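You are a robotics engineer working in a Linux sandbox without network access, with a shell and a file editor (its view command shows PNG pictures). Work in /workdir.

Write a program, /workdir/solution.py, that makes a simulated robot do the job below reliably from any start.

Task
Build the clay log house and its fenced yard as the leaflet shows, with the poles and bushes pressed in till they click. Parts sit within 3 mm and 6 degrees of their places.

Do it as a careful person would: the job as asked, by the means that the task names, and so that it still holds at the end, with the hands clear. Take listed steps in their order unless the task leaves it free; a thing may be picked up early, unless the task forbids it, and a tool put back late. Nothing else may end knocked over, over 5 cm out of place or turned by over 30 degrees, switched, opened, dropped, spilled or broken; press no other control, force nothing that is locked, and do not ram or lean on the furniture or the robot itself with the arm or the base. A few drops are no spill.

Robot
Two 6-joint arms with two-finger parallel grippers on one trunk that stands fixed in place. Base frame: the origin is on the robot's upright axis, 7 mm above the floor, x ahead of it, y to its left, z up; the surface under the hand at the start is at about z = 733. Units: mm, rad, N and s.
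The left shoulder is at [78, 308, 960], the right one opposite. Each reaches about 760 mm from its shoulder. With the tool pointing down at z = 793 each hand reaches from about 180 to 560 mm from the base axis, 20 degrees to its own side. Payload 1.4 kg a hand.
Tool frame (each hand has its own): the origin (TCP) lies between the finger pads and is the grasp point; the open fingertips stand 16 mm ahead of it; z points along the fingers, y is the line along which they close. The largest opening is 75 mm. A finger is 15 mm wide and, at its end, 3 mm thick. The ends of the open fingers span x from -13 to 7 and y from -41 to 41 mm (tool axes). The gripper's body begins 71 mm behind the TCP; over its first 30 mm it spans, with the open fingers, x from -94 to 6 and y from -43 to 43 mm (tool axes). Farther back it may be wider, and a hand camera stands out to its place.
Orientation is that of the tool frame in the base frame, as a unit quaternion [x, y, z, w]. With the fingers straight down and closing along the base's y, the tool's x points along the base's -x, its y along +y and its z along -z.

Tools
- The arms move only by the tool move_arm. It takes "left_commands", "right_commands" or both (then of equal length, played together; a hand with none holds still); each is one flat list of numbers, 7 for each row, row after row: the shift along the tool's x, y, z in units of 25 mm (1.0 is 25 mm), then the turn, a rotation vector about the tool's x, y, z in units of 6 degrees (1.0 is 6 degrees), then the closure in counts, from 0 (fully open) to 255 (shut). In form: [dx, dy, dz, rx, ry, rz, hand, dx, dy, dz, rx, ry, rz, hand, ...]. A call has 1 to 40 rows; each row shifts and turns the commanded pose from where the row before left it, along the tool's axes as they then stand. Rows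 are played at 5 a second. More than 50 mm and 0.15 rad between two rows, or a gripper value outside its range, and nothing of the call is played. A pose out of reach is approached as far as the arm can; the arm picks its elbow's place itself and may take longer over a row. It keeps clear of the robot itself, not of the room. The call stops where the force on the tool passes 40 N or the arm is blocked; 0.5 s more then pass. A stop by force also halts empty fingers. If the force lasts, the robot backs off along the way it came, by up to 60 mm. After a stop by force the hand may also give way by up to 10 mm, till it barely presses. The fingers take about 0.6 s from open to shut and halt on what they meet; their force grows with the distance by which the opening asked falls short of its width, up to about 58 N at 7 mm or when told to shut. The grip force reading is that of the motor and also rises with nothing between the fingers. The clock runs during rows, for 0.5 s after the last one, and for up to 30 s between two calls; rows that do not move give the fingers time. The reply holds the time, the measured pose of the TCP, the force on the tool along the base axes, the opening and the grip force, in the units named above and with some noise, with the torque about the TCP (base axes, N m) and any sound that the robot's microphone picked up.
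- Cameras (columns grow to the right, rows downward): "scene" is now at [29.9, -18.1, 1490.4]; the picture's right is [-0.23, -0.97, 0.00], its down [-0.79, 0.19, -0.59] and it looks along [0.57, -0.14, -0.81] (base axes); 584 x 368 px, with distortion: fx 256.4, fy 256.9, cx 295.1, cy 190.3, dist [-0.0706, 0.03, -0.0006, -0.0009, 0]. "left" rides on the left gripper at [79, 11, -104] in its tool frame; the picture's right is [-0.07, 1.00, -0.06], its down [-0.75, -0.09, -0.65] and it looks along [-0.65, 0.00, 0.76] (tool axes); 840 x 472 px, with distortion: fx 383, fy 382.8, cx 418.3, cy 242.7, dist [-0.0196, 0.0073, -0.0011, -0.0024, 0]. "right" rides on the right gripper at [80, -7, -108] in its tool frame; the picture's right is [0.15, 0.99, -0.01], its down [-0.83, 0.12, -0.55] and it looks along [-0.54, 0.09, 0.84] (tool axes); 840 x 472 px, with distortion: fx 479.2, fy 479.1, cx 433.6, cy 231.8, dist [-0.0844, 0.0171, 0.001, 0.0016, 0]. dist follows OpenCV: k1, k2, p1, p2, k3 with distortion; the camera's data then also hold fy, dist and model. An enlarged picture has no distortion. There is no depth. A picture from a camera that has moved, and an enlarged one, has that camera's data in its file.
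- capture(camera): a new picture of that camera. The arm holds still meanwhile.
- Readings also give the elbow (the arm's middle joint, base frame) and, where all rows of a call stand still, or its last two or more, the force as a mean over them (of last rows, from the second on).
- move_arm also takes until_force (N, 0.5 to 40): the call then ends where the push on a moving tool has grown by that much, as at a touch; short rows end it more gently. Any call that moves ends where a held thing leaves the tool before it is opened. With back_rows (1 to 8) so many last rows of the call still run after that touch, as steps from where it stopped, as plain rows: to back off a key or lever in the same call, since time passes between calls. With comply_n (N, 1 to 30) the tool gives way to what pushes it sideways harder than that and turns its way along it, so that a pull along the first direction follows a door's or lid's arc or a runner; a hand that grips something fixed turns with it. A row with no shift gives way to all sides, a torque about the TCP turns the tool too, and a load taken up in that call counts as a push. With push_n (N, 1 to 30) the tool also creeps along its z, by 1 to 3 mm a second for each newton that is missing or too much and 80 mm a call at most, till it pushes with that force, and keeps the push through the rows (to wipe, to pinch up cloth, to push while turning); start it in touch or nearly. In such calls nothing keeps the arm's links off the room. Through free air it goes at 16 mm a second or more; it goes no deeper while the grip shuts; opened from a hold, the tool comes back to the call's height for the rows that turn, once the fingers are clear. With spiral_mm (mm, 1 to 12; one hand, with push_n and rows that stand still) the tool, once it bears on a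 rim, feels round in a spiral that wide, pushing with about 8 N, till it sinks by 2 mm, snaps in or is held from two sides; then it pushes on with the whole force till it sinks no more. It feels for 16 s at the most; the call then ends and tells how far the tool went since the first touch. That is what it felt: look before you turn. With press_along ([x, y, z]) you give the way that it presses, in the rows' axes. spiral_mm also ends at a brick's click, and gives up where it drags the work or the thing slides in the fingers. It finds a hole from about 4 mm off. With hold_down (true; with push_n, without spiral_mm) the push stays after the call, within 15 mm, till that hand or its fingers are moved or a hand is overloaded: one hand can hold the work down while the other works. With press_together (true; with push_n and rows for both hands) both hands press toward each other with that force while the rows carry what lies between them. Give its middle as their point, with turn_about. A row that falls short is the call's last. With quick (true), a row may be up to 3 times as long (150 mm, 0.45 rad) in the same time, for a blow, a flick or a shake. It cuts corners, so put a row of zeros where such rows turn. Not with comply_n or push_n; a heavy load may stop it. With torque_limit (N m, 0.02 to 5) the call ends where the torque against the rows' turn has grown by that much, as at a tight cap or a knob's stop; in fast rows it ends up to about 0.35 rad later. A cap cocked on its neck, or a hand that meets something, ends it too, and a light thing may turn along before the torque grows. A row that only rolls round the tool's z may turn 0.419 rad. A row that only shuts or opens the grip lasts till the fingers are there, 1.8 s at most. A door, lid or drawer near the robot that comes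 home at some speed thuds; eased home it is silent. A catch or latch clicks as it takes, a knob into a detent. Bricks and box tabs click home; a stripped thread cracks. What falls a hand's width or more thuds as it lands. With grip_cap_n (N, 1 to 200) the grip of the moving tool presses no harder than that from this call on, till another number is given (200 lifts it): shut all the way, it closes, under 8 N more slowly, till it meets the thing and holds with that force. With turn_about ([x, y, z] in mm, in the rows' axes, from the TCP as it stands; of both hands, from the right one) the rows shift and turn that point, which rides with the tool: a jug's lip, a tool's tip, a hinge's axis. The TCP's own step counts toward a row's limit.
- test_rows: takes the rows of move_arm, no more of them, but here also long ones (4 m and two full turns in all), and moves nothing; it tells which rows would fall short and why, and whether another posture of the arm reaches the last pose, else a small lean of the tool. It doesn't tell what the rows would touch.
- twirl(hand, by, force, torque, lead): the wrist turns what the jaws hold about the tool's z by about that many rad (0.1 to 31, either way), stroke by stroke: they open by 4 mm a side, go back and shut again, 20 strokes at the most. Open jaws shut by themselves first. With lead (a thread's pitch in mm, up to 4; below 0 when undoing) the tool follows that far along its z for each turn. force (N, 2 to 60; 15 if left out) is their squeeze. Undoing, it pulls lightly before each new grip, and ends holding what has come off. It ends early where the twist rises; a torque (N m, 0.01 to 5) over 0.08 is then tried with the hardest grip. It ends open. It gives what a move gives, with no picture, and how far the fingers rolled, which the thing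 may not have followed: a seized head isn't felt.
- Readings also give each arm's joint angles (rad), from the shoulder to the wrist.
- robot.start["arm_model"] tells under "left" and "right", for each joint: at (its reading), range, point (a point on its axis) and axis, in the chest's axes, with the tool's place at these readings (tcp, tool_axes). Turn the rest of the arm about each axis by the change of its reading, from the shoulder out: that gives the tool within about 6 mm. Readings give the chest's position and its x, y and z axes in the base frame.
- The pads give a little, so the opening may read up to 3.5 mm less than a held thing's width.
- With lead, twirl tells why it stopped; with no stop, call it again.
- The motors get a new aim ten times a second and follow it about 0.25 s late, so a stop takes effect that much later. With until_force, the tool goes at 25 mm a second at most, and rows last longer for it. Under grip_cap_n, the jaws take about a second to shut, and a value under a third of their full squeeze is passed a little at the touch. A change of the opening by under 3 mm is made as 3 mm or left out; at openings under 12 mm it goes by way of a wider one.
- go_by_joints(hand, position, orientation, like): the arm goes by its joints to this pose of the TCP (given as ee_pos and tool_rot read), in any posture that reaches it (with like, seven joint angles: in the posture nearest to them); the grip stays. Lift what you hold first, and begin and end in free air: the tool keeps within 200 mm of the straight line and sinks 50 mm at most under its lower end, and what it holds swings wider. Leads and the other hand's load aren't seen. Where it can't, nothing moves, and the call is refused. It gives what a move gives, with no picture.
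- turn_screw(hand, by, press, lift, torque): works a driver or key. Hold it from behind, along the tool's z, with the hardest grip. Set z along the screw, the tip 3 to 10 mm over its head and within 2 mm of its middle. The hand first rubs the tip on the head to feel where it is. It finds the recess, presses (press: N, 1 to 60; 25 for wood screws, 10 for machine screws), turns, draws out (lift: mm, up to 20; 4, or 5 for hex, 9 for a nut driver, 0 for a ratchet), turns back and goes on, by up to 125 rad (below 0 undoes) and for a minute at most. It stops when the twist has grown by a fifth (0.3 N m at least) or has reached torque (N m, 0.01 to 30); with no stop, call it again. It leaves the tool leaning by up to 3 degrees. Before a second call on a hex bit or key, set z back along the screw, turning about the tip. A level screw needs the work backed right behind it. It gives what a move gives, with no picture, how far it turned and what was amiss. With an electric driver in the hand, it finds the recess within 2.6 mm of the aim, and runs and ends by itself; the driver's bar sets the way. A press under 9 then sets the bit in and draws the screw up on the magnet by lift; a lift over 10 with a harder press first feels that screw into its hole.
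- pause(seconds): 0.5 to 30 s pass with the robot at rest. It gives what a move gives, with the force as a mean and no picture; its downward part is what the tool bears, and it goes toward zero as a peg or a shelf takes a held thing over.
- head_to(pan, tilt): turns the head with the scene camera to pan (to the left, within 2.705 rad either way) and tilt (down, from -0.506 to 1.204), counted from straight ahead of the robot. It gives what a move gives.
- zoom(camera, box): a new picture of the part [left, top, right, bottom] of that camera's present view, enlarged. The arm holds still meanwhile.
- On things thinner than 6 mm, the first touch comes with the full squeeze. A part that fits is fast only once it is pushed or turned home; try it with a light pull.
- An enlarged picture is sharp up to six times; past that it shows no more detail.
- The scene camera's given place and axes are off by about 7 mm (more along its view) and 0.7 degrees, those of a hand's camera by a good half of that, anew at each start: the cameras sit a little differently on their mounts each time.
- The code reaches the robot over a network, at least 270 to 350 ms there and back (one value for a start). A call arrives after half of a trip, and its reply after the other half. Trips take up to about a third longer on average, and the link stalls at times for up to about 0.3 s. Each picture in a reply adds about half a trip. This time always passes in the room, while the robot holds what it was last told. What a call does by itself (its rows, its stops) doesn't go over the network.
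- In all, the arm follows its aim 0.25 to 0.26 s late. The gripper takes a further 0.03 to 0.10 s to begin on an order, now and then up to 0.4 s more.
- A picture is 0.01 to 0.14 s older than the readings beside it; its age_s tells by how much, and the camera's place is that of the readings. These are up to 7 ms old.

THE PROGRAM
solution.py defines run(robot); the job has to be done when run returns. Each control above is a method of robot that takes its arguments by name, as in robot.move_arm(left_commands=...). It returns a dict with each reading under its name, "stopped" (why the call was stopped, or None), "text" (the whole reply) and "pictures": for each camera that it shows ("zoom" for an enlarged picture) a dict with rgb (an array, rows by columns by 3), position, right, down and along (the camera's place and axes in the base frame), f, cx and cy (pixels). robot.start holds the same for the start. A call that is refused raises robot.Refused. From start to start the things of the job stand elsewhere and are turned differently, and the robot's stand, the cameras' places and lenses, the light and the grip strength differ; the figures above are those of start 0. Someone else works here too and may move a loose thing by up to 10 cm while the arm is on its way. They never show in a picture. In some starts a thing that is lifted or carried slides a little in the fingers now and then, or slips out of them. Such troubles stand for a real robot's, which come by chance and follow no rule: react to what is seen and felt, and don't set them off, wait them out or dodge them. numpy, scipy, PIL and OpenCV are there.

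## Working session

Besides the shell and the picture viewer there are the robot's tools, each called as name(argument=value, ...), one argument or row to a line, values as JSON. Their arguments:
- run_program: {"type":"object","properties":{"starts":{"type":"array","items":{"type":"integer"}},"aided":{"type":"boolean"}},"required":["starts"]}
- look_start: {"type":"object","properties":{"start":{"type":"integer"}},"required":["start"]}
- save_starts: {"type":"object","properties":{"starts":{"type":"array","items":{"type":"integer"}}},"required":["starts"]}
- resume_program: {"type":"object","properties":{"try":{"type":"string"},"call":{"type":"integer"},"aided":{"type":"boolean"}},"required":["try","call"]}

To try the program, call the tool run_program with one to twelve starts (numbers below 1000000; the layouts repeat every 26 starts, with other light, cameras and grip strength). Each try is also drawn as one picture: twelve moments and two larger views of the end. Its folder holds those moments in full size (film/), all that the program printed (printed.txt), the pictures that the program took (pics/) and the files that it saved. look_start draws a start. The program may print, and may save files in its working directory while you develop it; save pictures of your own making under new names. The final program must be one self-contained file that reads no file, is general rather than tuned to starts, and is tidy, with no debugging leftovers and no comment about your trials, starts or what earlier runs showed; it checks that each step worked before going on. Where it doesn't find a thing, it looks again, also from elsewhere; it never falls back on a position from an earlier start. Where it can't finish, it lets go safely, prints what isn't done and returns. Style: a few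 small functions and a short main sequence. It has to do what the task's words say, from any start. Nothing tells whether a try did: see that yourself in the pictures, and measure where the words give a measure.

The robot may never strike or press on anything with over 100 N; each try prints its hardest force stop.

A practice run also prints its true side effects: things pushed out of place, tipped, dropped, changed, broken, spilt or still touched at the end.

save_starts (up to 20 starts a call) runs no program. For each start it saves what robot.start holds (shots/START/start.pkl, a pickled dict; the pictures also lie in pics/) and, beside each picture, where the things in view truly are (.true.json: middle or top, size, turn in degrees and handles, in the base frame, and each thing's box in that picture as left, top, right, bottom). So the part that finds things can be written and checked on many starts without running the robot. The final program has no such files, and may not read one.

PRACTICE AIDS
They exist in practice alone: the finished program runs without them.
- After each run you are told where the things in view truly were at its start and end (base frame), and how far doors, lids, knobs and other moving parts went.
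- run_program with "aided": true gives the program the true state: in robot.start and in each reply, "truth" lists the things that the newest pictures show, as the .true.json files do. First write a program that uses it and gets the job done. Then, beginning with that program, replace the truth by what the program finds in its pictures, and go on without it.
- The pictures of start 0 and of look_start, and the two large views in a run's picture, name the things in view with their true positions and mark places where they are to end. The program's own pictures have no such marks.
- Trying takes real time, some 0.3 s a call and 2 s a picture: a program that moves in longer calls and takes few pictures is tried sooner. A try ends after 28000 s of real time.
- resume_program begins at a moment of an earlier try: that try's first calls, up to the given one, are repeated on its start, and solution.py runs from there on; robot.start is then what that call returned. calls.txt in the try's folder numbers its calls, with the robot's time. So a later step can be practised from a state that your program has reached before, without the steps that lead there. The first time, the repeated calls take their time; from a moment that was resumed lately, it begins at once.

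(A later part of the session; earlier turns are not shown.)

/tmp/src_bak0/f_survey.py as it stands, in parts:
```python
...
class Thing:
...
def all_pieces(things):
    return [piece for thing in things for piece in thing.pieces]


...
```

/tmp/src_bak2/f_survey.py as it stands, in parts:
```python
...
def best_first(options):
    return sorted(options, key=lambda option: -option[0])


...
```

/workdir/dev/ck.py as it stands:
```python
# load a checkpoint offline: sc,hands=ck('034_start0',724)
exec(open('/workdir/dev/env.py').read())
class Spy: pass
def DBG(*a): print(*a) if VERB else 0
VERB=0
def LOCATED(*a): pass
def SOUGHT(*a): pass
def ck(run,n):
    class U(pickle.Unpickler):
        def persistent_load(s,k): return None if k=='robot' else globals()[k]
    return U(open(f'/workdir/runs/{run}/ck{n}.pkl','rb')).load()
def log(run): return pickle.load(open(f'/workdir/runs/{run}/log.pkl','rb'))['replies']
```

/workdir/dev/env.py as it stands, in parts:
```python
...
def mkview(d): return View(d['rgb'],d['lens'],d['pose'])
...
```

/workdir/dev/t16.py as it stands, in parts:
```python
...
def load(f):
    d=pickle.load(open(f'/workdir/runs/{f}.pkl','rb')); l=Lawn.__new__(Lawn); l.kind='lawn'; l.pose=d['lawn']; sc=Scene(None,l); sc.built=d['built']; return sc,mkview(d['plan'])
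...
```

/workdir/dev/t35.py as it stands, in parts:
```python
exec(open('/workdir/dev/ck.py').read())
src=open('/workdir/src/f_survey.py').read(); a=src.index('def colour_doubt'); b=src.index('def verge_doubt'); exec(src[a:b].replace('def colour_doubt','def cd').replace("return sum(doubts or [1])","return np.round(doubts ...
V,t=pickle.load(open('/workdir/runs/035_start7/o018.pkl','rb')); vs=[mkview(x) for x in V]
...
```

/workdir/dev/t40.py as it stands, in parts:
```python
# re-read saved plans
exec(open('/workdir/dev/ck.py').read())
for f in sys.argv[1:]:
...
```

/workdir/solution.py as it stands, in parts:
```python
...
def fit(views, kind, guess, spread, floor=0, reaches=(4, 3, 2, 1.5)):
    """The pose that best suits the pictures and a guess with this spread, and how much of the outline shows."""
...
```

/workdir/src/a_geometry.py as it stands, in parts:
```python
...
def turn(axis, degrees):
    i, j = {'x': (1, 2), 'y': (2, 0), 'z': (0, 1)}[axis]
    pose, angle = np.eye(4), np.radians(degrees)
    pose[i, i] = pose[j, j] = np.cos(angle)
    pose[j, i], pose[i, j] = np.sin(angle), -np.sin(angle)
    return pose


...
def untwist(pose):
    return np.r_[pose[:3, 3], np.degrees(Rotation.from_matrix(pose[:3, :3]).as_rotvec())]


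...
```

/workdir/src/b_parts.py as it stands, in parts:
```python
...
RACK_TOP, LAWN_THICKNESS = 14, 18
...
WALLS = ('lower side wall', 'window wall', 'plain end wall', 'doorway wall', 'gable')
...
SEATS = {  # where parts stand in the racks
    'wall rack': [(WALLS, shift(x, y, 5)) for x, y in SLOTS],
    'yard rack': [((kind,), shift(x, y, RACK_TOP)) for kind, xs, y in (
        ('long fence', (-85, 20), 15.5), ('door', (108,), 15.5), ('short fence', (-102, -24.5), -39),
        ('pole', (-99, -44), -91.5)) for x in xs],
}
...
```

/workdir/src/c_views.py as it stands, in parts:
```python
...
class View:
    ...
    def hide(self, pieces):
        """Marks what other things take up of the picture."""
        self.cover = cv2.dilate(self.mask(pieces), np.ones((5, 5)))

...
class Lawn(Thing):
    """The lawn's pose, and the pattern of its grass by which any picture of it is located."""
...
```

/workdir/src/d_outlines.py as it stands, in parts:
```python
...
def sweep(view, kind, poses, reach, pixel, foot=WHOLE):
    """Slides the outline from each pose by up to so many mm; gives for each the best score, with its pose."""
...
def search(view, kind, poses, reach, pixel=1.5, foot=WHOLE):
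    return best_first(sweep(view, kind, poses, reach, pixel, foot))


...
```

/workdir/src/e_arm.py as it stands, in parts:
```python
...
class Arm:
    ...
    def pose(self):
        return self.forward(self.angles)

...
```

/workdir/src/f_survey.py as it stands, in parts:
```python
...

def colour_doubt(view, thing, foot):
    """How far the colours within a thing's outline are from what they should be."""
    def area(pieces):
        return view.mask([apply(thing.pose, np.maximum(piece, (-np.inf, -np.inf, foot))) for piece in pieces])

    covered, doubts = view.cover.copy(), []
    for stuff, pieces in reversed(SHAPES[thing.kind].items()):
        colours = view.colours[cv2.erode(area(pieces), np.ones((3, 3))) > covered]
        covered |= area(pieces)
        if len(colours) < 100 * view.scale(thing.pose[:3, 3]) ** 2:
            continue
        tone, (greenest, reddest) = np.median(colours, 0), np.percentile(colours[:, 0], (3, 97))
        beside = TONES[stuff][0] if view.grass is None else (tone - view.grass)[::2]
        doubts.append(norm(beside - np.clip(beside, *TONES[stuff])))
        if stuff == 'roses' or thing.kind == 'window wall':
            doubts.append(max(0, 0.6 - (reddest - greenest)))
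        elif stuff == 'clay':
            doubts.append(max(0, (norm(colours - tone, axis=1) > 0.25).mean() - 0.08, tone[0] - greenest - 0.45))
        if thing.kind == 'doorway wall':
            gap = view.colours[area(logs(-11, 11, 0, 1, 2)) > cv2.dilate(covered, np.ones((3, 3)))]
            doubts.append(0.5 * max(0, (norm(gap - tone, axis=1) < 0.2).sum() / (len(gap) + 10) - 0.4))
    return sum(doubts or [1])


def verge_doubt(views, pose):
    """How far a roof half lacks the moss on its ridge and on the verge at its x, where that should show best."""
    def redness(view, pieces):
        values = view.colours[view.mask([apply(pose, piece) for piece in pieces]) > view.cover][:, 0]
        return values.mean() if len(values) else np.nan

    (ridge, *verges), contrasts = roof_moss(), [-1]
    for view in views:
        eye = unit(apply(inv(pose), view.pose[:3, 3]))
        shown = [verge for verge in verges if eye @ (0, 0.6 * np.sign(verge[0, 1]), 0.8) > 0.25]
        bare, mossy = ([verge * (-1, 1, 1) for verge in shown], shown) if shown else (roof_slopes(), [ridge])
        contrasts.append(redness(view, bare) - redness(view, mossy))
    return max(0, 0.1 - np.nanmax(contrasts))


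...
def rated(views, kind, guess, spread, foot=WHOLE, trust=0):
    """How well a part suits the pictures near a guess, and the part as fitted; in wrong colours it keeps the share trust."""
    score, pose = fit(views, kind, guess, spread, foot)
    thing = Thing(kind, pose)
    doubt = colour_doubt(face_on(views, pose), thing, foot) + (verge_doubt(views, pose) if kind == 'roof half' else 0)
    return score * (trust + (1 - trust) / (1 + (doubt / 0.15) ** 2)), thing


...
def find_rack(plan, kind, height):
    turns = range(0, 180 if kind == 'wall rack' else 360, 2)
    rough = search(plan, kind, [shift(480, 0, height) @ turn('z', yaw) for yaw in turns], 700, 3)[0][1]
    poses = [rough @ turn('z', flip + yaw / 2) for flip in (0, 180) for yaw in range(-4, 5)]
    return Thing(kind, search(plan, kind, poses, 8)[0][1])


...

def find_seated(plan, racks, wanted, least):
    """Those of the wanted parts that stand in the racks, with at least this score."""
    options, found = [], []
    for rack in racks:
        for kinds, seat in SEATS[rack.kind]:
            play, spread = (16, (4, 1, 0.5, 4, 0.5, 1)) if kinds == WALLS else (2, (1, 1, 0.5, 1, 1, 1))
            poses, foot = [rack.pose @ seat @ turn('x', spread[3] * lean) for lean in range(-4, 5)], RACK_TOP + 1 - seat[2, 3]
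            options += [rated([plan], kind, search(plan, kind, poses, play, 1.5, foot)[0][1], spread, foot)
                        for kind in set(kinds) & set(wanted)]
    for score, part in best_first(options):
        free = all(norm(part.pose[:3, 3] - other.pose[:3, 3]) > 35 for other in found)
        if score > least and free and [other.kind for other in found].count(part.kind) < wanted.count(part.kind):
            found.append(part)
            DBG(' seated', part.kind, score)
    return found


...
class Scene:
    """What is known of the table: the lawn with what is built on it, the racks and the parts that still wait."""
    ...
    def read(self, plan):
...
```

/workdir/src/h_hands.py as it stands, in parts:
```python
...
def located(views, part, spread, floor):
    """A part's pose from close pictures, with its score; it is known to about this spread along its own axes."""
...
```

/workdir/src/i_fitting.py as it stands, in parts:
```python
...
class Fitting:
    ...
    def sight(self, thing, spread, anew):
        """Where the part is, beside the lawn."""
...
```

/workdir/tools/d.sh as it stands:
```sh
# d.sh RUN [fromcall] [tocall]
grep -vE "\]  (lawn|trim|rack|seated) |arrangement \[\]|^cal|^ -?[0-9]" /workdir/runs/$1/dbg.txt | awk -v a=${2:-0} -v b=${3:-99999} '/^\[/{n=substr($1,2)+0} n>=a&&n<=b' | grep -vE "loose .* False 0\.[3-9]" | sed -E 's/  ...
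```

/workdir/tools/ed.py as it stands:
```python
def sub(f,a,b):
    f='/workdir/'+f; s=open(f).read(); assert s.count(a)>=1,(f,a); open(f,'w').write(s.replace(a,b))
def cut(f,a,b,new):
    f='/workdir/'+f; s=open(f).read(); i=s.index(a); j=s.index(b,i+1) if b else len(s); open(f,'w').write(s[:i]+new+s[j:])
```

View /workdir/v/a.png

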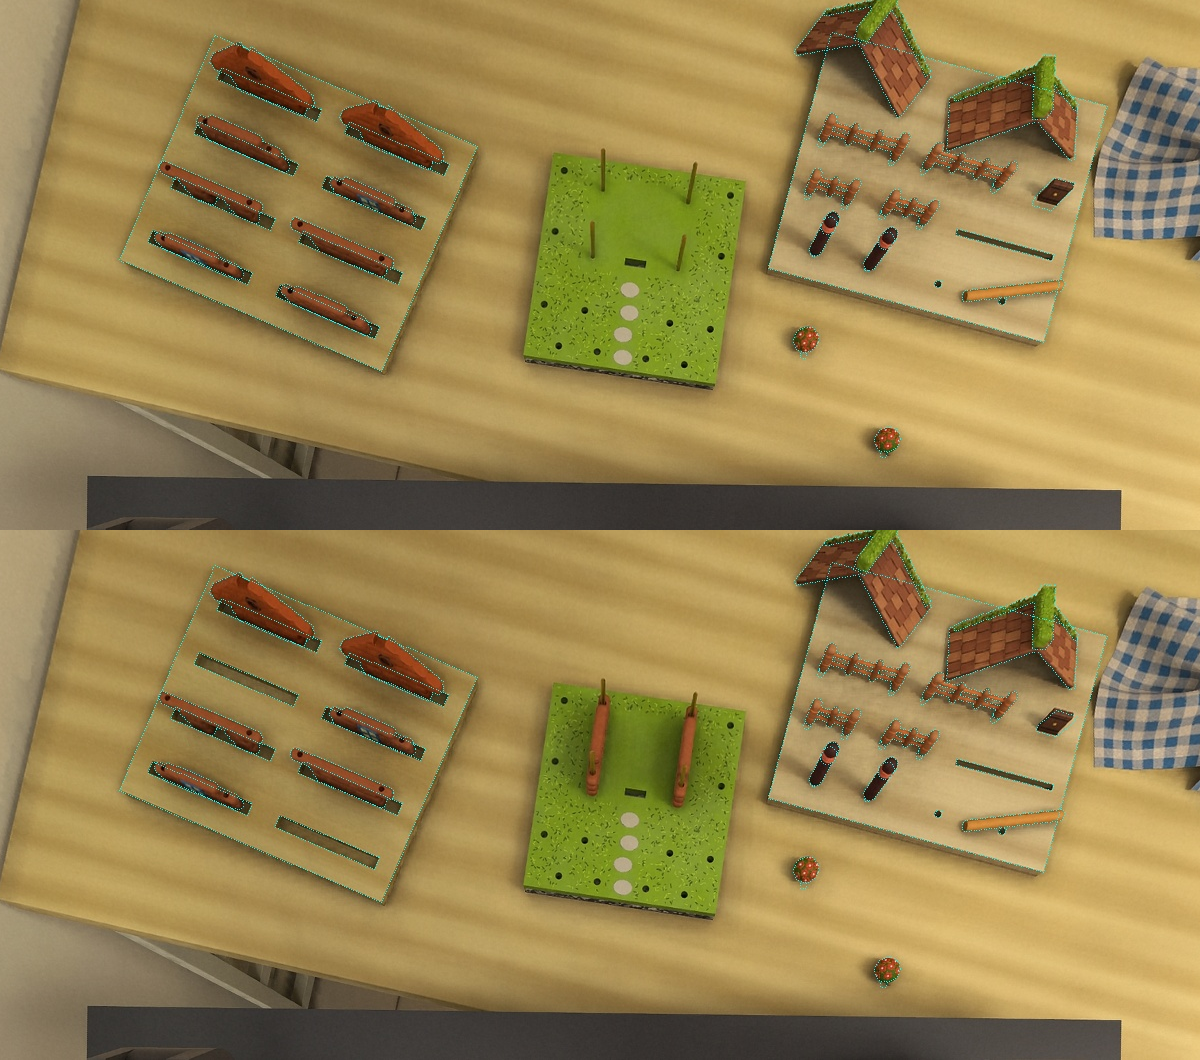

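```bash
cd /workdir; cat > dev/t41.py <<'E'
exec(open('/workdir/dev/ck.py').read())
src=open('/workdir/src/f_survey.py').read(); a=src.index('def colour_doubt'); b=src.index('def verge_doubt'); exec(src[a:b].replace('def colour_doubt','def cd').replace("return sum(doubts or [1])","return np.round(doubts,2)"))
d=pickle.load(open(sys.argv[1],'rb')); l=Lawn.__new__(Lawn); l.kind='lawn'; l.pose=d['lawn']; sc=Scene(None,[],l); sc.built=d.get('built',[])
VERB=1
plan=mkview(d['plan']); sc.read(plan)
plan.hide(all_pieces(sc.house+[p for p in sc.parts if p.kind=='roof half']+sc.fixtures[1:2])); rack=sc.racks[0]
for kinds,seat in SEATS['wall rack']:
    o=[]
    for kind in WALLS:
        poses=[rack.pose @ seat @ turn('x', 4 * lean) for lean in range(-4, 5)]
        g=search(plan,kind,poses,16,1.5,10)[0][1]; s,p=fit([plan],kind,g,(4,1,.5,4,.5,1),10); o.append(f'{kind[:5]} {s:.2f} {cd(plan,Thing(kind,p),10)} {untwist(inv(rack.pose@seat)@p)[[0,1,3]].round()}')
    print((rack.pose@seat)[:2,3].round(),' | '.join(o))
E
python3 dev/t41.py runs/035_start8/s134.pkl;  cat /tmp/b.txt | tail -5
```

```text
 loose roof half False 0.510357668801366 [ 613.06 -257.38  770.53]
 loose roof half False 0.490334884028246 [ 546.38 -405.07  773.35]
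 seated plain end wall 0.6933827142234991
 seated window wall 0.6795450540226359
 seated lower side wall 0.6762479664532854
 seated lower side wall 0.6684219148300344
 seated window wall 0.6647944906511392
 seated gable 0.652159876951744
 seated gable 0.6364202062258149
 seated door 0.6319270856647476
 seated long fence 0.5429192749439896
 seated long fence 0.5362250113754009
 seated pole 0.4704930711657992
 seated short fence 0.455395040552024
 seated pole 0.4546153404111957
 seated short fence 0.4419124128871094
 loose doorway wall False 0.05342366686543586 [ 524.39 -190.14  759.23]
 loose beam False 0.7024545361571995 [ 381.72 -404.2   749.06]
 loose bush False 0.4838919455210739 [ 332.67 -200.18  752.63]
 loose bush False 0.4354813912020503 [ 235.4  -279.49  752.32]
 loose doorway wall True 0.05270949980020192 [ 328.46 -122.37  762.15]
[522. 200.] lower 0.44 [0.35 0.  ] [  0.   9. -26.] | windo 0.42 [0.35 0.54] [  5.   9. -25.] | plain 0.48 [0.35 0.  ] [ -4.  15. -15.] | doorw 0.42 [0.35 0.   0.22] [ -4.  15. -15.] | gable 0.65 [0. 0.] [ 1. -0.  1.]
[469. 222.] lower 0.59 [0.   0.28] [-3. -1. -7.] | windo 0.68 [0. 0.] [ 1. -2. -2.] | plain 0.27 [0.   0.32] [-16.  -0.  -5.] | doorw 0.36 [0.   0.27 0.  ] [-10.  -2. -22.] | gable 0.24 [0.   0.26] [ -7.   0. -13.]
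[416. 245.] lower 0.58 [0. 0.] [ 15. -12. -20.] | windo 0.54 [0.   0.52] [ 18. -12. -19.] | plain 0.69 [0. 0.] [ 1. -3. -3.] | doorw 0.60 [0.   0.   0.19] [ 1. -6. -8.] | gable 0.59 [0. 0.] [  5. -12. -20.]
[362. 268.] lower 0.68 [0. 0.] [-1. -1. -1.] | windo 0.68 [0.   0.45] [ 4. -3.  0.] | plain 0.22 [0.   0.07] [-14.  -4. -13.] | doorw 0.27 [0.   0.07 0.  ] [-14.  -3. -11.] | gable 0.38 [0.   0.04] [-9.  0. -6.]
[575. 325.] lower 0.44 [0.33 0.  ] [ -4.   9. -26.] | windo 0.44 [0.33 0.55] [-10.   9. -25.] | plain 0.44 [0.33 0.  ] [ -4.  15. -15.] | doorw 0.39 [0.33 0.   0.22] [ -3.  15. -15.] | gable 0.61 [0. 0.] [ 1. -1.  1.]
[522. 348.] lower 0.67 [0. 0.] [ 1. -2. -1.] | windo 0.66 [0.   0.46] [ 8. -6. -2.] | plain 0.46 [0.37 0.  ] [-11.  13. -15.] | doorw 0.24 [0.   0.07 0.  ] [-14.  -0. -16.] | gable 0.26 [0.   0.03] [-10.   0.  -9.]
[469. 370.] lower 0.63 [0. 0.] [ 17. -12. -20.] | windo 0.59 [0.   0.49] [ 14. -12. -19.] | plain 0.65 [0. 0.] [ 1. -6. -8.] | doorw 0.61 [0. 0. 0.] [ 1. -5. -6.] | gable 0.64 [0. 0.] [  7. -12. -20.]
[415. 393.] lower 0.62 [0.   0.27] [-5. -1. -4.] | windo 0.66 [0. 0.] [ 2. -2. -2.] | plain 0.29 [0.   0.26] [-15.   1.  -2.] | doorw 0.28 [0.   0.26 0.  ] [-21.  -3. -11.] | gable 0.29 [0.   0.26] [-13.  -2. -10.]
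runs/035_start8/s235.pkl 17s missing [] [('short fence', np.float64(0.44)), ('short fence', np.float64(0.48)), ('pole', np.float64(0.53))] []
runs/035_start8/s286.pkl 17s missing [] [('short fence', np.float64(0.47)), ('short fence', np.float64(0.48)), ('pole', np.float64(0.5))] []
runs/035_start8/s63.pkl 17s missing [] [('short fence', np.float64(0.45)), ('short fence', np.float64(0.47)), ('long fence', np.float64(0.54))] []
runs/035_start9/s134.pkl 20s missing [] [('short fence', np.float64(0.39)), ('short fence', np.float64(0.4)), ('long fence', np.float64(0.52))] [('lower side wall', False, np.float64(0.73))]
runs/035_start9/s503.pkl 17s missing ['bush'] [('pole', np.float64(0.57)), ('pole', np.float64(0.58)), ('gable', np.float64(0.63))] [('bush', False, np.float64(0.02)), ('bush', True, np.float64(0.05))]
```

```bash
cd /workdir; cat > /tmp/e.py <<'E'
exec(open('/workdir/tools/ed.py').read())
cut('src/f_survey.py','def find_seated','    for score, part in best_first(options):','''def seated(plan, kind, seat, foot):
    """How well a part of this kind fills a seat in a rack, and that part. A wall may slide along its slot and lean."""
    def astray(pose):
        return abs((inv(seat) @ pose)[1, 3]) / 50

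    play, spread = (16, (4, 1, 0.5, 4, 0.5, 1)) if kind in WALLS else (2, (1, 1, 0.5, 1, 1, 1))
    sights = sweep(plan, kind, [seat @ turn('x', spread[3] * lean) for lean in range(-4, 5)], play, 1.5, foot)
    score, part = rated([plan], kind, max(sights, key=lambda sight: sight[0] - astray(sight[1]))[1], spread, foot)
    return score * (1 - astray(part.pose)), part


def find_seated(plan, racks, wanted, least):
    """Those of the wanted parts that stand in the racks, with at least this score."""
    options, found = [seated(plan, kind, rack.pose @ seat, RACK_TOP + 1 - seat[2, 3])
                      for rack in racks for kinds, seat in SEATS[rack.kind] for kind in set(kinds) & set(wanted)], []
''')
E
python3 /tmp/e.py; export OMP_NUM_THREADS=1 OPENBLAS_NUM_THREADS=1; sed -i "s/DBG(' seated', part.kind, score)/DBG(' seated', part.kind, score, np.degrees(np.arccos(min(1, part.pose[2, 2]))))/" src/f_survey.py
python3 dev/t41.py runs/035_start8/s134.pkl | head -18 & python3 dev/t41.py runs/035_start10/s191.pkl | head -18; wait
```

```text
 loose roof half False 0.4824886216586582 [ 423.83 -535.11  780.5 ]
 loose roof half False 0.42297456305932857 [295.01 234.16 790.02]
 seated plain end wall 0.7397162480865537 0.8227405035057594
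 seated lower side wall 0.7027396161369119 1.3712887805573513
 seated window wall 0.6950766434734855 0.8864331859489901
 seated gable 0.6749456623942272 0.579751306871746
 seated lower side wall 0.6647059894433824 0.11607553961431773
 seated gable 0.6547851794543209 0.8535054428848974
 seated door 0.5984148120499844 2.95887214146697
 seated long fence 0.590709981671361 0.9054471530936229
 seated pole 0.5824808269117531 1.6110488939699825
 seated pole 0.5657889380701451 3.334104899829822
 seated short fence 0.5362499299145584 0.6948591680959424
 seated short fence 0.5337992544065935 2.0503903394986978
 seated long fence 0.5150053298438783 0.8529599406503434
 seated doorway wall 0.4969688341469555 11.066382031713694
 loose window wall False 0.6357259462715117 [388.5  287.53 761.88]
 loose beam False 0.6612342811948828 [605.49 355.49 759.92]
 loose roof half False 0.510357668801366 [ 613.06 -257.38  770.53]
 loose roof half False 0.490334884028246 [ 546.38 -405.07  773.35]
 seated plain end wall 0.7010559195642017 0.27794346004820797
 seated doorway wall 0.69917231796544 2.011075307250982
 seated lower side wall 0.68165854043808 0.10017337801667418
 seated window wall 0.6656380163307252 0.6780282445311572
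 seated lower side wall 0.6503183282347468 0.09028727934648532
 seated gable 0.6459409576056742 0.6982889055645983
 seated window wall 0.6454251038222358 0.15295158151009117
 seated door 0.6056617786623025 1.7046810610625782
 seated gable 0.6020346428173411 0.6685667618544646
 seated long fence 0.5318002943749479 0.5871707493259124
 seated long fence 0.5263737075320973 3.715147368030584
 seated pole 0.4804381183742749 1.126255097829053
 seated pole 0.4569201689620015 0.8954741736054143
 seated short fence 0.4489458739977061 1.2006038542488837
 seated short fence 0.4416014006853285 1.1407852000787428
 loose beam False 0.7024545361571995 [ 381.72 -404.2   749.06]
```

```bash
cd /workdir; cat > dev/t42.py <<'E'
# re-run located on saved close-ups and list what changes
exec(open('/workdir/dev/ck.py').read())
import re
def loadv(run,n):
    V,t=pickle.load(open(f'/workdir/runs/{run}/o{n:03d}.pkl','rb')); vs=[mkview(x) for x in V]
    for v,x in zip(vs,V): v.cover=x['cover']
    return vs,Thing(t['kind'],t['pose'])
if __name__=='__main__':
  kinds=os.environ.get('K','').split(',')
  for run in sys.argv[1:]:
    old={int(m[1]):float(m[2]) for m in re.finditer(r'located #(\d+) [a-z ]+ ([0-9.]+)',open(f'/workdir/runs/{run}/dbg.txt').read())}
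    for n in old:
        vs,t=loadv(run,n)
        if kinds!=[''] and t.kind not in kinds: continue
        g,spread,floor=pickle.load(open(f'/workdir/runs/{run}/g{n:03d}.pkl','rb'))
        s,f=located(vs,Thing(t.kind,g),spread,floor); d=untwist(inv(t.pose)@f.pose)
        if abs(s-old[n])>.06 or abs(d).max()>1 or s<.36 and t.kind!='bush': print(run,n,t.kind,old[n],round(s,2),d.round(1),flush=True)
E
export OMP_NUM_THREADS=1 OPENBLAS_NUM_THREADS=1
(python3 dev/t42.py 035_start6 035_start7 035_start10 > /tmp/a.txt 2>&1 & python3 dev/t42.py 035_start8 035_start9 035_start11 > /tmp/b.txt 2>&1; wait); cat /tmp/a.txt /tmp/b.txt
```

```text
035_start7 3 roof half 0.28 0.26 [0.  0.5 0.2 1.  0.3 1.4]
035_start7 18 doorway wall 0.18 0.34 [-0.  0. -0. -0.  0.  0.]
035_start7 19 doorway wall 0.18 0.35 [-0.  0.  0. -0. -0.  0.]
035_start7 20 doorway wall 0.18 0.34 [ 0. -0.  0. -0. -0. -0.]
035_start7 21 doorway wall 0.22 0.36 [ 0.  -0.1 -0.  -0.1 -0.   0. ]
035_start7 22 doorway wall 0.22 0.36 [-0.  -0.  -0.  -0.1  0.  -0. ]
035_start7 23 doorway wall 0.21 0.36 [ 0.  0. -0.  0. -0.  0.]
035_start7 50 pole 0.48 0.5 [ 0.1 -0.1 -0.2 -0.1 -0.1  6. ]
035_start7 53 pole 0.5 0.49 [-0.  -0.4  0.9 -1.3 -0.1  0.3]
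035_start7 63 gable 0.67 0.71 [-0.2 -2.4 -0.6 -2.4  0.3 -0.7]
035_start10 2 roof half 0.34 0.3 [-0.9 -0.2  0.5  0.2  0.8  1.2]
035_start10 12 door 0.46 0.63 [-2.7  0.4 -0.1  0.9 -0.2  0.1]
035_start10 14 door 0.54 0.6 [ 0.  -0.4 -0.  -1.1 -0.   0.1]
035_start8 9 door 0.39 0.67 [-0.  -0.  -9.9  0.5  0.3  0.8]
035_start8 43 pole 0.61 0.61 [ -0.1   0.   -0.9   0.2   0.1 -10.1]
035_start9 4 lower side wall 0.63 0.59 [ 0.7  0.4 -1.5  1.  -1.4 -0. ]
035_start9 37 bush 0.0 0.29 [-12.5  18.9   2.7  -0.    1.6   9.9]
035_start9 40 bush 0.0 0.3 [ -0.3   1.5   1.1  -3.9   3.2 -88.5]
035_start9 42 bush 0.0 0.42 [ 0.4  0.5  0.7  0.4  1.1 49.4]
035_start9 47 bush 0.0 0.46 [  -5.     2.6    2.5  -30.4   13.4 -128. ]
035_start9 49 bush 0.0 0.52 [  3.2  -8.6   2.9 -15.8   7.3 109.6]
035_start9 51 bush 0.0 0.53 [  4.7   7.3   0.1  -0.3 -15.3   0. ]
035_start11 1 roof half 0.39 0.45 [-4.9 -2.2 -3.4  0.4  0.8 -1. ]
035_start11 5 roof half 0.32 0.32 [-0.9  0.4 -1.4  0.   0.5 -0.4]
035_start11 25 short fence 0.01 0.19 [-0.  0. -0.  0. -0. -0.]
035_start11 26 short fence 0.01 0.19 [-0.  0. -0.  0. -0. -0.]
035_start11 27 short fence 0.01 0.19 [ 0.  0.  0. -0.  0.  0.]
035_start11 38 long fence 0.62 0.62 [ 0.  -0.3 -0.  -1.1 -0.  -0. ]
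035_start11 45 pole 0.55 0.52 [-0.   0.  -0.3 -0.1 -0.1 -7.4]
035_start11 59 gable 0.37 0.46 [-0. -0. -0. -0.  0.  0.]
035_start11 61 gable 0.47 0.54 [ 0.  0.  0.  0. -0.  0.]
035_start11 65 roof half 0.35 0.36 [ 0. -0.  0. -0. -0.  0.]
035_start11 119 roof half 0.34 0.34 [ 0. -0.  0. -0.  0. -0.]
```

```bash
cd /workdir; cat tools/o.py tools/oc.py; bash tools/d.sh 035_start11 150 270; bash tools/d.sh 035_start11 410 490; python3 tools/oc.py 035_start11 60 25 26 27 28
```

```text
import sys,cv2,numpy as np
sys.path.insert(0,'/workdir/tools'); from mont import mont
d=sys.argv[1]; s=float(sys.argv[2]); ims=[cv2.imread(f'/workdir/runs/{d}/o{int(n):03d}.jpg') for n in sys.argv[3:]]
w=max(i.shape[1] for i in ims); ims=[np.pad(i,((0,0),(0,w-i.shape[1]),(0,0))) for i in ims]
cv2.imwrite('/workdir/v/a.png',mont(ims,1 if s>.6 else 2,s))
# crops round the fitted thing: oc.py run half n n n
exec(open('/workdir/dev/env.py').read())
d=sys.argv[1]; h=float(sys.argv[2]); ims=[]
for n in sys.argv[3:]:
    V,t=pickle.load(open(f'/workdir/runs/{d}/o{int(n):03d}.pkl','rb'))
    for x in V:
        v=mkview(x); c=apply(t['pose'],marks(t['kind']).mean(0)); p=v.project(c); k=200/(h*v.scale(c)); M=np.array([[k,0,200-k*p[0]],[0,k,200-k*p[1]],[0,0,1]])
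        im=bgr(cv2.warpAffine(v.rgb,M[:2],(400,400),flags=cv2.INTER_CUBIC)); im=(255*(im/255)**.7).astype(np.uint8); w=View(im,M@v.lens,v.pose)
        for q in w.project(outline(w,t['kind'],t['pose'],h/30)[0]).round().astype(int): cv2.circle(im,q.tolist(),0,(255,255,0))
        im=np.ascontiguousarray(im[::-1,::-1]); cv2.putText(im,n,(5,20),0,.6,(255,255,255),2); ims.append(im)
cv2.imwrite('/workdir/v/a.png',mont(ims,4,1))
[151] arrangement [('yard rack', array([10, -60])), ('lawn', array([-127., -244.]))]
[151] ===== aside roof half
[155] located #5 roof half 0.32 [2 -1.6 -1.6 -1.4 -1.6 1 ] 0.32 0.31 0.32 0.32 
[158] gripped [-1.5 0.3 0.5 -0.1 0.4 0.1] 11.2
[166] ===== drag yard rack [10 -60] right door [10 -60.]
[170] located #6 door 0.51 [3.1 -4 -2.4 0.9 -0.3 -1.3] 0.16 0.52 0.31 0.52 
[177] gripped [-0.5 0.4 -1.6 0.1 0.2 0.1] 5.2
[181] hauled [10 -60.] [10.3 -63.3 2.6 -1.1 -0.6 -0.5] [-2.2, 0.8, 0.9]
[187] arrangement [('lawn', array([-127., -234.]))]
[187] ===== drag lawn [-126.6 -234 ] left dowel [-126.6 -234 ]
[194] gripped [-1.4 0.3 -3.8 0.2 0.3 0 ] 0.0
[194] TROUBLE Lost('the fingers miss the dowel') grasp < drag < bring_near | 
ckpt 194
[203] sought #7 door 0.45 [471.7 -350 751.1 8.3 -11.8 -78.9] 
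[218] surveyed; missing [] wall [800 0.]
[218] arrangement [('lawn', array([-50., -227.]))]
[218] ===== drag lawn [-50.1 -227.2] left dowel [-33.5 -152.2]
[222] gripped [-1.4 -0.2 0.8 0.1 0.3 -0 ] 3.6
[230] hauled [-33.5 -152.2] [-33.9 -160.4 0.7 -2 -0.2 -0.7] [-3.0, 6.5, -2.2]
[236] arrangement [('lawn', array([-54., -56.]))]
[236] ===== drag lawn [-54.2 -56.4] left dowel [-54.2 -56.4]
[241] gripped [-0.3 -0 -0 -0 0 0.3] 3.6
[246] hauled [-54.2 -56.4] [-54.5 -59.2 0.3 -1 0.6 0.2] [6.7, 7.0, 1.7]
[266] surveyed; missing [] wall [800 0.]
ckpt 266
[266] ===== lower side wall
[270] located #8 lower side wall 0.7 [5.6 0.6 0.5 -0 -0.6 -0.3] 0.71 0.71 0.71 0.71 
[413] located #23 short fence 0.59 [1.8 -2.7 -1 0.4 0.4 0.5] 0.44 0.59 0.58 0.59 
[420] gripped [-1.4 -0.6 -1.5 -0.1 0.3 0.1] 5.2
[421] fetched short fence right 0.49
[425] located #24 short fence 0.67 [-0.7 0.3 -2.7 -0.1 -0.3 0.2] 0.67 0.68 0.67 0.68 
[429] landed [0.8 -0.3 -0.7 0.1 -0.3 0.2] [-1.4, 0.0, 5.3]
[430] probed [0.9 0.4 6.8 0.2 -0 0.3] [-1.1, -0.4, 7.7]
[433] landed [-0 0.7 -0.9 -0.1 -0.2 0.3] [-0.3, -0.1, 6.7]
[434] probed [-0.1 1.1 6.6 -0.1 -0 0.4] [0.2, 0.9, 11.4]
[438] located #25 short fence 0.01 [-0.4 -0 0.7 0.2 -0.7 0 ] 0.01 0.01 0.01 0.01 
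[439] located #26 short fence 0.01 [-0.4 -0 0.7 0.2 -0.7 0 ] 0.01 0.01 0.01 0.01 0.01 
[441] located #27 short fence 0.01 [-0.5 0 0.3 0.2 1 0.2] 0.01 0.01 0.00 0.00 0.01 0.00 
[441] TROUBLE Lost('the short fence is not made out') sight < measure < insert < _dropping < place_part | 
ckpt 441
[459] surveyed; missing [] wall [800 0.]
[459] fetched short fence right 0.23
[463] located #28 short fence 0.67 [-0.1 0 0.1 0.2 -0.1 0.1] 0.67 0.66 0.66 0.67 
[467] landed [0.1 -0.2 -8.1 0.2 0 -0 ] [-0.5, 0.1, 4.4]
[468] pushed 5 [0.9 0.3 0.1 0.1 0.1 0.3] [1.7, -0.2, 5.8] []
[474] located #29 short fence 0.6 [0.1 0.1 0.2 0.4 0.3 0.2] 0.60 0.59 0.59 0.59 
ckpt 474
[474] ===== short fence
[480] located #30 short fence 0.55 [3.3 -4.3 -0.5 -0.2 -0 -0.3] 0.30 0.54 0.55 0.55 
[483] gripped [-1 0.5 -2.5 0.2 0 -0.1] 5.7
[484] fetched short fence right 0.19
[488] located #31 short fence 0.64 [-0.8 0.2 -2.4 -0.1 1.3 0.6] 0.63 0.62 0.65 0.63 
```

View /workdir/v/a.png

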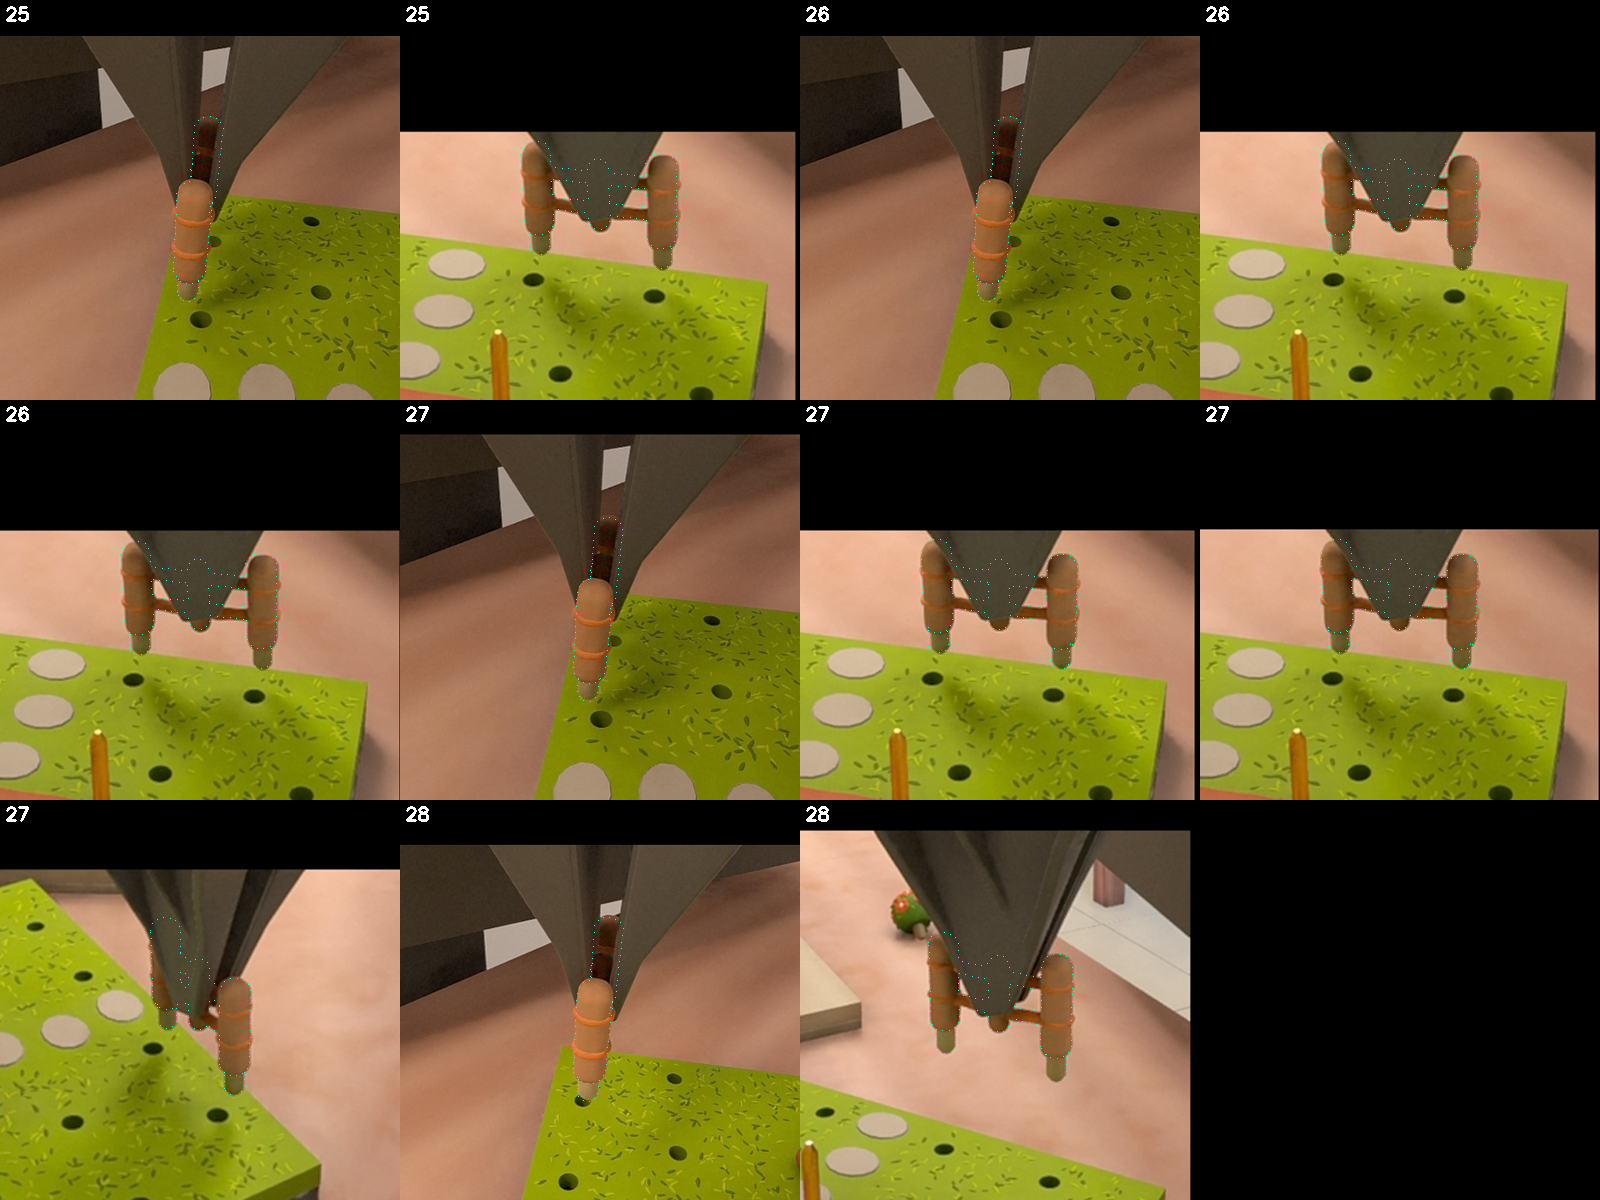

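```bash
cd /workdir; bash tools/d.sh 035_start11 595 700; cat > /tmp/t.py <<'E'
exec(open('/workdir/dev/ck.py').read())
L=log('035_start11')
for i in range(614,621):
    n,kw,r=L[i]; print(i+1,n,{k:(np.round(v,2) if k not in('hand','camera') and 'commands' not in k else len(v)//7 if 'commands' in k else v) for k,v in kw.items()},r['left_ee_pos'],r['left_joint angles'],[l for l in r['text'].split('\n') if 'reach' in l or 'short' in l])
E
python3 /tmp/t.py; sed -n 615,625p runs/035_start11/calls.txt | cut -c1-400
```

```text
[598] landed [-0.5 0.9 -7 -0 0.1 0 ] [-2.3, -2.3, 1.9]
[599] pushed 10 [-0.7 1.5 -1.2 0.2 0.3 -0.1] [-1.1, -1.7, 8.2] []
[600] pushed 18 [-0.6 1.7 -2.8 0.1 0.4 0.1] [1.4, 2.5, 14.4] ['heard: snap']
ckpt 604
[604] ===== bush
[611] located #42 bush 0.3 [0.6 -2 -2.6 -0.9 -0.1 0 ] 0.48 0.46 
[617] gripped [-1.4 0.1 -0.8 -0.1 0.2 0.1] 22.6
[618] fetched bush left 3.09
[620] TROUBLE Stuck('the left arm falls short') heed < play < jump < travel < lay_down < place_part | 
ckpt 620
[637] surveyed; missing [] wall [800 0.]
[637] fetched bush left 2.9
[648] located #43 bush 0.3 [-1.2 -0.5 1.9 3.1 -1 0 ] 0.35 0.46 
[652] gripped [-1 0.3 -0.4 0.2 0.4 0.1] 21.3
[653] fetched bush left 2.57
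[657] located #44 bush 0.3 [-0 -0.7 -1.2 -1.3 2.9 -0 ] 0.35 
[662] landed [0.2 1.9 -1.4 0.2 -0 -0 ] [-1.4, 0.8, 4.6]
[663] probed [-0.3 1.1 4.7 0 0.2 -0 ] [0.5, 0.6, 10.3]
[666] landed [0.3 -0.5 -7 -0.1 -0.4 0.1] [0.1, 0.4, 2.6]
[667] pushed 10 [-0.1 -2.4 -1.3 -0.4 0.1 -0.1] [-0.5, -0.2, 7.6] []
[668] pushed 18 [-1 -3.1 -3.1 -0.6 0.2 -0 ] [1.3, -1.9, 17.5] []
[669] pushed 26 [-3.1 -6.8 -6.6 -1.2 0.6 -0.3] [0.1, -3.6, 22.0] ['heard: snap']
ckpt 673
[673] ===== pole
[677] located #45 pole 0.55 [4.9 -2.2 4.9 -1 -0.3 -2.8] 0.45 0.59 0.59 0.59 
[682] gripped [-1.1 0.2 -0.2 0.2 -0 0 ] 10.9
[683] fetched pole left 0.52
[689] located #46 pole 0.7 [0.1 -0.3 0.1 0.2 -0.4 -0 ] 0.70 0.70 0.70 0.69 
[693] landed [-0.2 -0.4 -5.5 -0 -0.1 -0.1] [-0.3, -0.2, 8.3]
[694] pushed 10 [0 -0.9 0.5 -0.1 0.1 0 ] [-0.8, -0.4, 11.3] []
[695] pushed 18 [-0.7 -1.9 -0.1 -0.2 0.3 -0.1] [0.2, 0.5, 17.6] []
[696] pushed 26 [-1.6 -4.6 -2.8 -0.6 0.3 -0.1] [-0.8, 1.4, 24.1] ['heard: snap']
ckpt 700
[700] ===== pole
615 move_arm {'left_commands': 1} [246.2, 301.6, 760.9] [-0.077, 0.148, 0.0, 2.683, 0.286, 1.747, 1.304] []
616 move_arm {'left_commands': 1} [246.6, 302.8, 760.7] [-0.082, 0.148, 0.0, 2.683, 0.284, 1.747, 1.306] []
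617 move_arm {'left_commands': 1} [247.1, 302.6, 760.8] [-0.08, 0.148, 0.0, 2.681, 0.283, 1.747, 1.306] []
618 move_arm {'left_commands': 7} [248.1, 302.1, 820.7] [-0.077, -0.101, 0.0, 2.583, 0.627, 1.747, 1.306] []
619 go_by_joints {'hand': 'left', 'position': array([248.07, 302.1 , 859.25]), 'orientation': array([-0.64,  0.77,  0.06,  0.06]), 'like': array([-0.08, -0.21,  0.  ,  2.48,  0.83,  1.75,  1.3 ])} [246.3, 301.5, 854.9] [-0.075, -0.194, 0.0, 2.494, 0.819, 1.747, 1.306] []
620 move_arm {'left_commands': 19} [219.3, 298.5, 859.9] [-0.028, -0.194, 0.0, 2.487, 0.813, 1.62, 0.321] ["left hand out of reach, approached as far as the arm can: row 8 (row 8: the arm would meet the robot's body; short by 1.0 mm and 0.105 rad)"]
621 pause {'seconds': np.int64(1)} [219.6, 298.7, 859.9] [-0.028, -0.194, 0.0, 2.487, 0.812, 1.62, 0.321] []
615 955.9 s move_arm
616 957.0 s move_arm
617 958.3 s move_arm
618 960.6 s move_arm
619 961.8 s go_by_joints
620 964.8 s move_arm
621 966.8 s pause
622 969.0 s move_arm
623 970.7 s go_by_joints
624 971.2 s zoom
625 972.2 s zoom
```

```bash
cd /workdir; cat dev/t37.py; cat dev/m4.py; python3 - <<'E'
import pickle
d=pickle.load(open('/workdir/dev/roofv.pkl','rb')); print(type(d),len(d)); print([type(x) for x in d][:3]); 
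x=d[0]; print(x.keys() if isinstance(x,dict) else [type(y) for y in x])
E
bash tools/d.sh 035_start11 890 1035 | head -70
```

```text
exec(open('/workdir/dev/env.py').read())
V=pickle.load(open('/workdir/dev/roofv.pkl','rb')); ims=[]
def grid(im,half,step):
    im=np.ascontiguousarray((255*(bgr(im)/255)**.55).astype(np.uint8))
    for a in range(-half,half+1,5):
        for b in range(-half,half+1,5): cv2.circle(im,(round((a+half)/step),round((b+half)/step)),1 if a%25 and b%25 else 2,(255,255,0),-1)
    return im
for k,off in ((7,-2),(5,-2),(0,4)):
    v=mkview(V[k]); p=V[k]['fit']; eye=apply(inv(p),v.pose[:3,3])
    planes=[shift(0,s*30.3,22.85)@turn('x',-s*37)@shift(z=off) for s in (-1,1)]; pl=max(planes,key=lambda q:np.sign(off)*unit(apply(inv(q),eye))[2]); print(unit(apply(inv(pl),eye)))
    ims.append(grid(v.flat(p@pl,45,.1)[0],45,.1)[:,150:750])
cv2.imwrite('/workdir/v/a.png',np.hstack(ims))

def run(robot):
    scene, hands = RESTORE(robot); STATE['scene']=scene
    part=min((p for p in scene.parts if p.kind=='roof half'),key=lambda p:p.middle[0])
    hold=fetch(lambda: takings(hands,scene.things,part)[0]); h=hold.arm; o=h.other
    tool=shift(400,-h.side*60,1000)@turn('z',h.side*55)@turn('y',-90)@DOWN
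    h.travel(tool); t=h.held; out=[]
    for bearing in range(-180,180,20):
      for dip in (0,25):
        for dist in (230,280):
            p=o.gazing(t.middle,dist,bearing,dip)
            if o.slack(p)>0 and o.room(o.inverse(p),Obstacles(scene.things+[t]),h.bulk())>20:
                with suppress(Trouble):
                    o.travel(p); v=o.picture(np.vstack(t.pieces)); out.append(dict(rgb=v.rgb,lens=v.lens,pose=v.pose))
                break
    for v in (h.picture(np.vstack(t.pieces)),scene.head.look(t.middle,4)): out.append(dict(rgb=v.rgb,lens=v.lens,pose=v.pose))
    pickle.dump((out,t.pose),open('roof.pkl','wb'))
<class 'list'> 10
[<class 'dict'>, <class 'dict'>, <class 'dict'>]
dict_keys(['rgb', 'lens', 'pose', 'fit'])
[891] located #66 roof half 0.49 [-0.9 -0.3 -2.1 -0.7 -0.5 -0 ] 0.49 0.49 0.49 0.49 
[895] landed [-0.3 -0.5 -4.2 0 0.3 0.3] [1.6, 2.4, 1.9]
[896] probed [0.9 -1.2 -0.9 -0.1 -0.1 0.3] [-0.1, 0.2, 5.6]
[897] pushed 5 [0.7 0.1 -0.5 0.1 0.1 0.1] [-1.5, -0.7, 4.1] []
[903] located #67 roof half 0.5 [0.6 0.5 0 -0.3 -1.6 0.2] 0.50 0.50 0.50 0.50 
ckpt 903
[903] ===== roof half
[909] located #68 roof half 0.44 [-2.8 -2 -2.2 -0.4 0.2 0.9] 0.26 0.44 0.43 0.44 
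[912] gripped [-0.4 -0.1 0.7 -0.1 0.3 -0.1] 11.2
[913] fetched roof half right 0.44
[921] located #69 roof half 0.41 [2.6 0.5 -3.3 -0.1 -2.4 0.6] 0.42 0.42 0.42 0.42 
[923] located #70 roof half 0.39 [1.6 0.2 -2.7 -0.9 -0.8 0.2] 0.39 0.39 0.39 0.39 0.39 
[927] landed [1.3 -0.2 -5.5 0.1 -0.1 0.1] [3.5, 3.5, 2.1]
[930] landed [-1.9 1.1 -1 -0.2 -0.1 0 ] [5.9, 6.4, 3.7]
[935] located #71 roof half 0.38 [-0.2 -1.5 1 0.2 1 -0.8] 0.39 0.39 0.36 0.38 
[936] located #72 roof half 0.39 [0.4 -1.5 1 0.2 0.2 -0.4] 0.40 0.39 0.39 0.38 0.40 
[938] landed [1.3 -0.6 -4 0.2 -0.1 -0.1] [1.3, 1.7, 1.0]
[941] landed [1.4 -0.7 -4.6 -0.1 -0.3 0 ] [3.2, 4.0, 3.2]
[946] located #73 roof half 0.42 [-3.1 -0.2 1.6 -1.5 3.4 -2.1] 0.45 0.44 0.44 0.44 
[950] located #74 roof half 0.4 [-3.2 -0.1 1.4 -1.3 3.7 -2 ] 0.43 0.44 0.43 0.43 0.43 
[952] landed [-0.8 -0.6 -2.5 -0.2 0.2 -0.2] [2.2, 2.9, 3.3]
[953] probed [-2.1 -0.5 0.6 -0.3 0.4 -0.3] [0.8, 2.0, 9.0]
[956] landed [-0.9 -0.1 -2.4 -0.1 0 0 ] [2.3, 1.8, 1.4]
[957] probed [-2.7 -0.2 0.5 -0.1 0.1 0 ] [-3.4, -4.5, 6.0]
[963] located #75 roof half 0.42 [-0.6 0.9 -1.1 -0 -0.1 0.4] 0.42 0.42 0.42 0.42 
[964] located #76 roof half 0.45 [-2.2 1.4 -0.1 -0.4 1.8 -1 ] 0.46 0.42 0.45 0.46 0.46 
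[966] landed [1.2 -0.7 0.5 -0.2 -0.5 -0 ] [3.7, 4.0, 6.4]
[967] probed [-0.1 -1.8 3.4 -0.4 -0.2 0.1] [2.1, 3.3, 11.6]
[970] landed [1.5 -0.2 1.1 -0.3 -0.9 -0.1] [2.3, 3.7, 4.4]
[977] located #77 roof half 0.45 [1.5 0.3 0.1 0.1 -0.8 0.8] 0.45 0.45 0.08 0.11 
[982] located #78 roof half 0.46 [-0.2 -0.2 -0.3 0.1 0 -0.2] 0.46 0.45 0.09 0.46 0.37 
[984] landed [1 -1 0.4 -0.3 -0.7 -0.1] [4.7, 3.6, 2.6]
[985] probed [0 -2 3.1 -0.5 -0.5 -0.1] [0.2, -0.3, 8.0]
[988] landed [-3.4 1.1 -1.5 0.1 0.1 0.1] [2.4, 2.9, 0.4]
[994] located #79 roof half 0.39 [1.2 0.5 -0.3 -0.2 -1.5 0.7] 0.38 0.39 0.08 0.38 
[999] located #80 roof half 0.43 [0 0.5 0.1 -0.6 -0.1 -0.4] 0.43 0.42 0.08 0.42 0.37 
[1001] landed [2.3 1.4 2.4 0.2 -0.8 0.2] [0.1, 0.3, 0.9]
[1004] landed [-3 -0.1 -1 0.1 0.1 -0.1] [2.8, 3.1, 4.2]
[1013] located #81 roof half 0.41 [1 0.4 1.1 -0.6 -1.2 0.7] 0.41 0.41 0.09 0.42 
[1018] located #82 roof half 0.43 [0.7 -0.5 0.5 -0.6 -1.2 0.7] 0.44 0.44 0.07 0.43 0.38 
[1020] landed [2.3 0.3 2.9 0 -0.9 0.1] [0.0, 1.1, 1.6]
[1023] landed [1.2 -1 1.4 -0 -0.8 -0 ] [2.3, 2.2, 3.2]
[1024] probed [-0.9 -2 3.6 -0.4 -0.2 -0.1] [1.8, 1.0, 7.0]
[1031] located #83 roof half 0.42 [1.1 0.4 0.7 0.8 0.2 0.6] 0.42 0.42 0.42 0.42 
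[1033] located #84 roof half 0.43 [0.3 -0.4 0.6 0.3 0.5 0.4] 0.43 0.43 0.43 0.43 0.43 
[1033] TROUBLE Trouble('the roof half does not go in') insert < _dropping < place_part | 
ckpt 1033
```

```bash
cd /workdir; python3 tools/oc.py 035_start11 75 69 73 76 67
```

```text
(no output)
```

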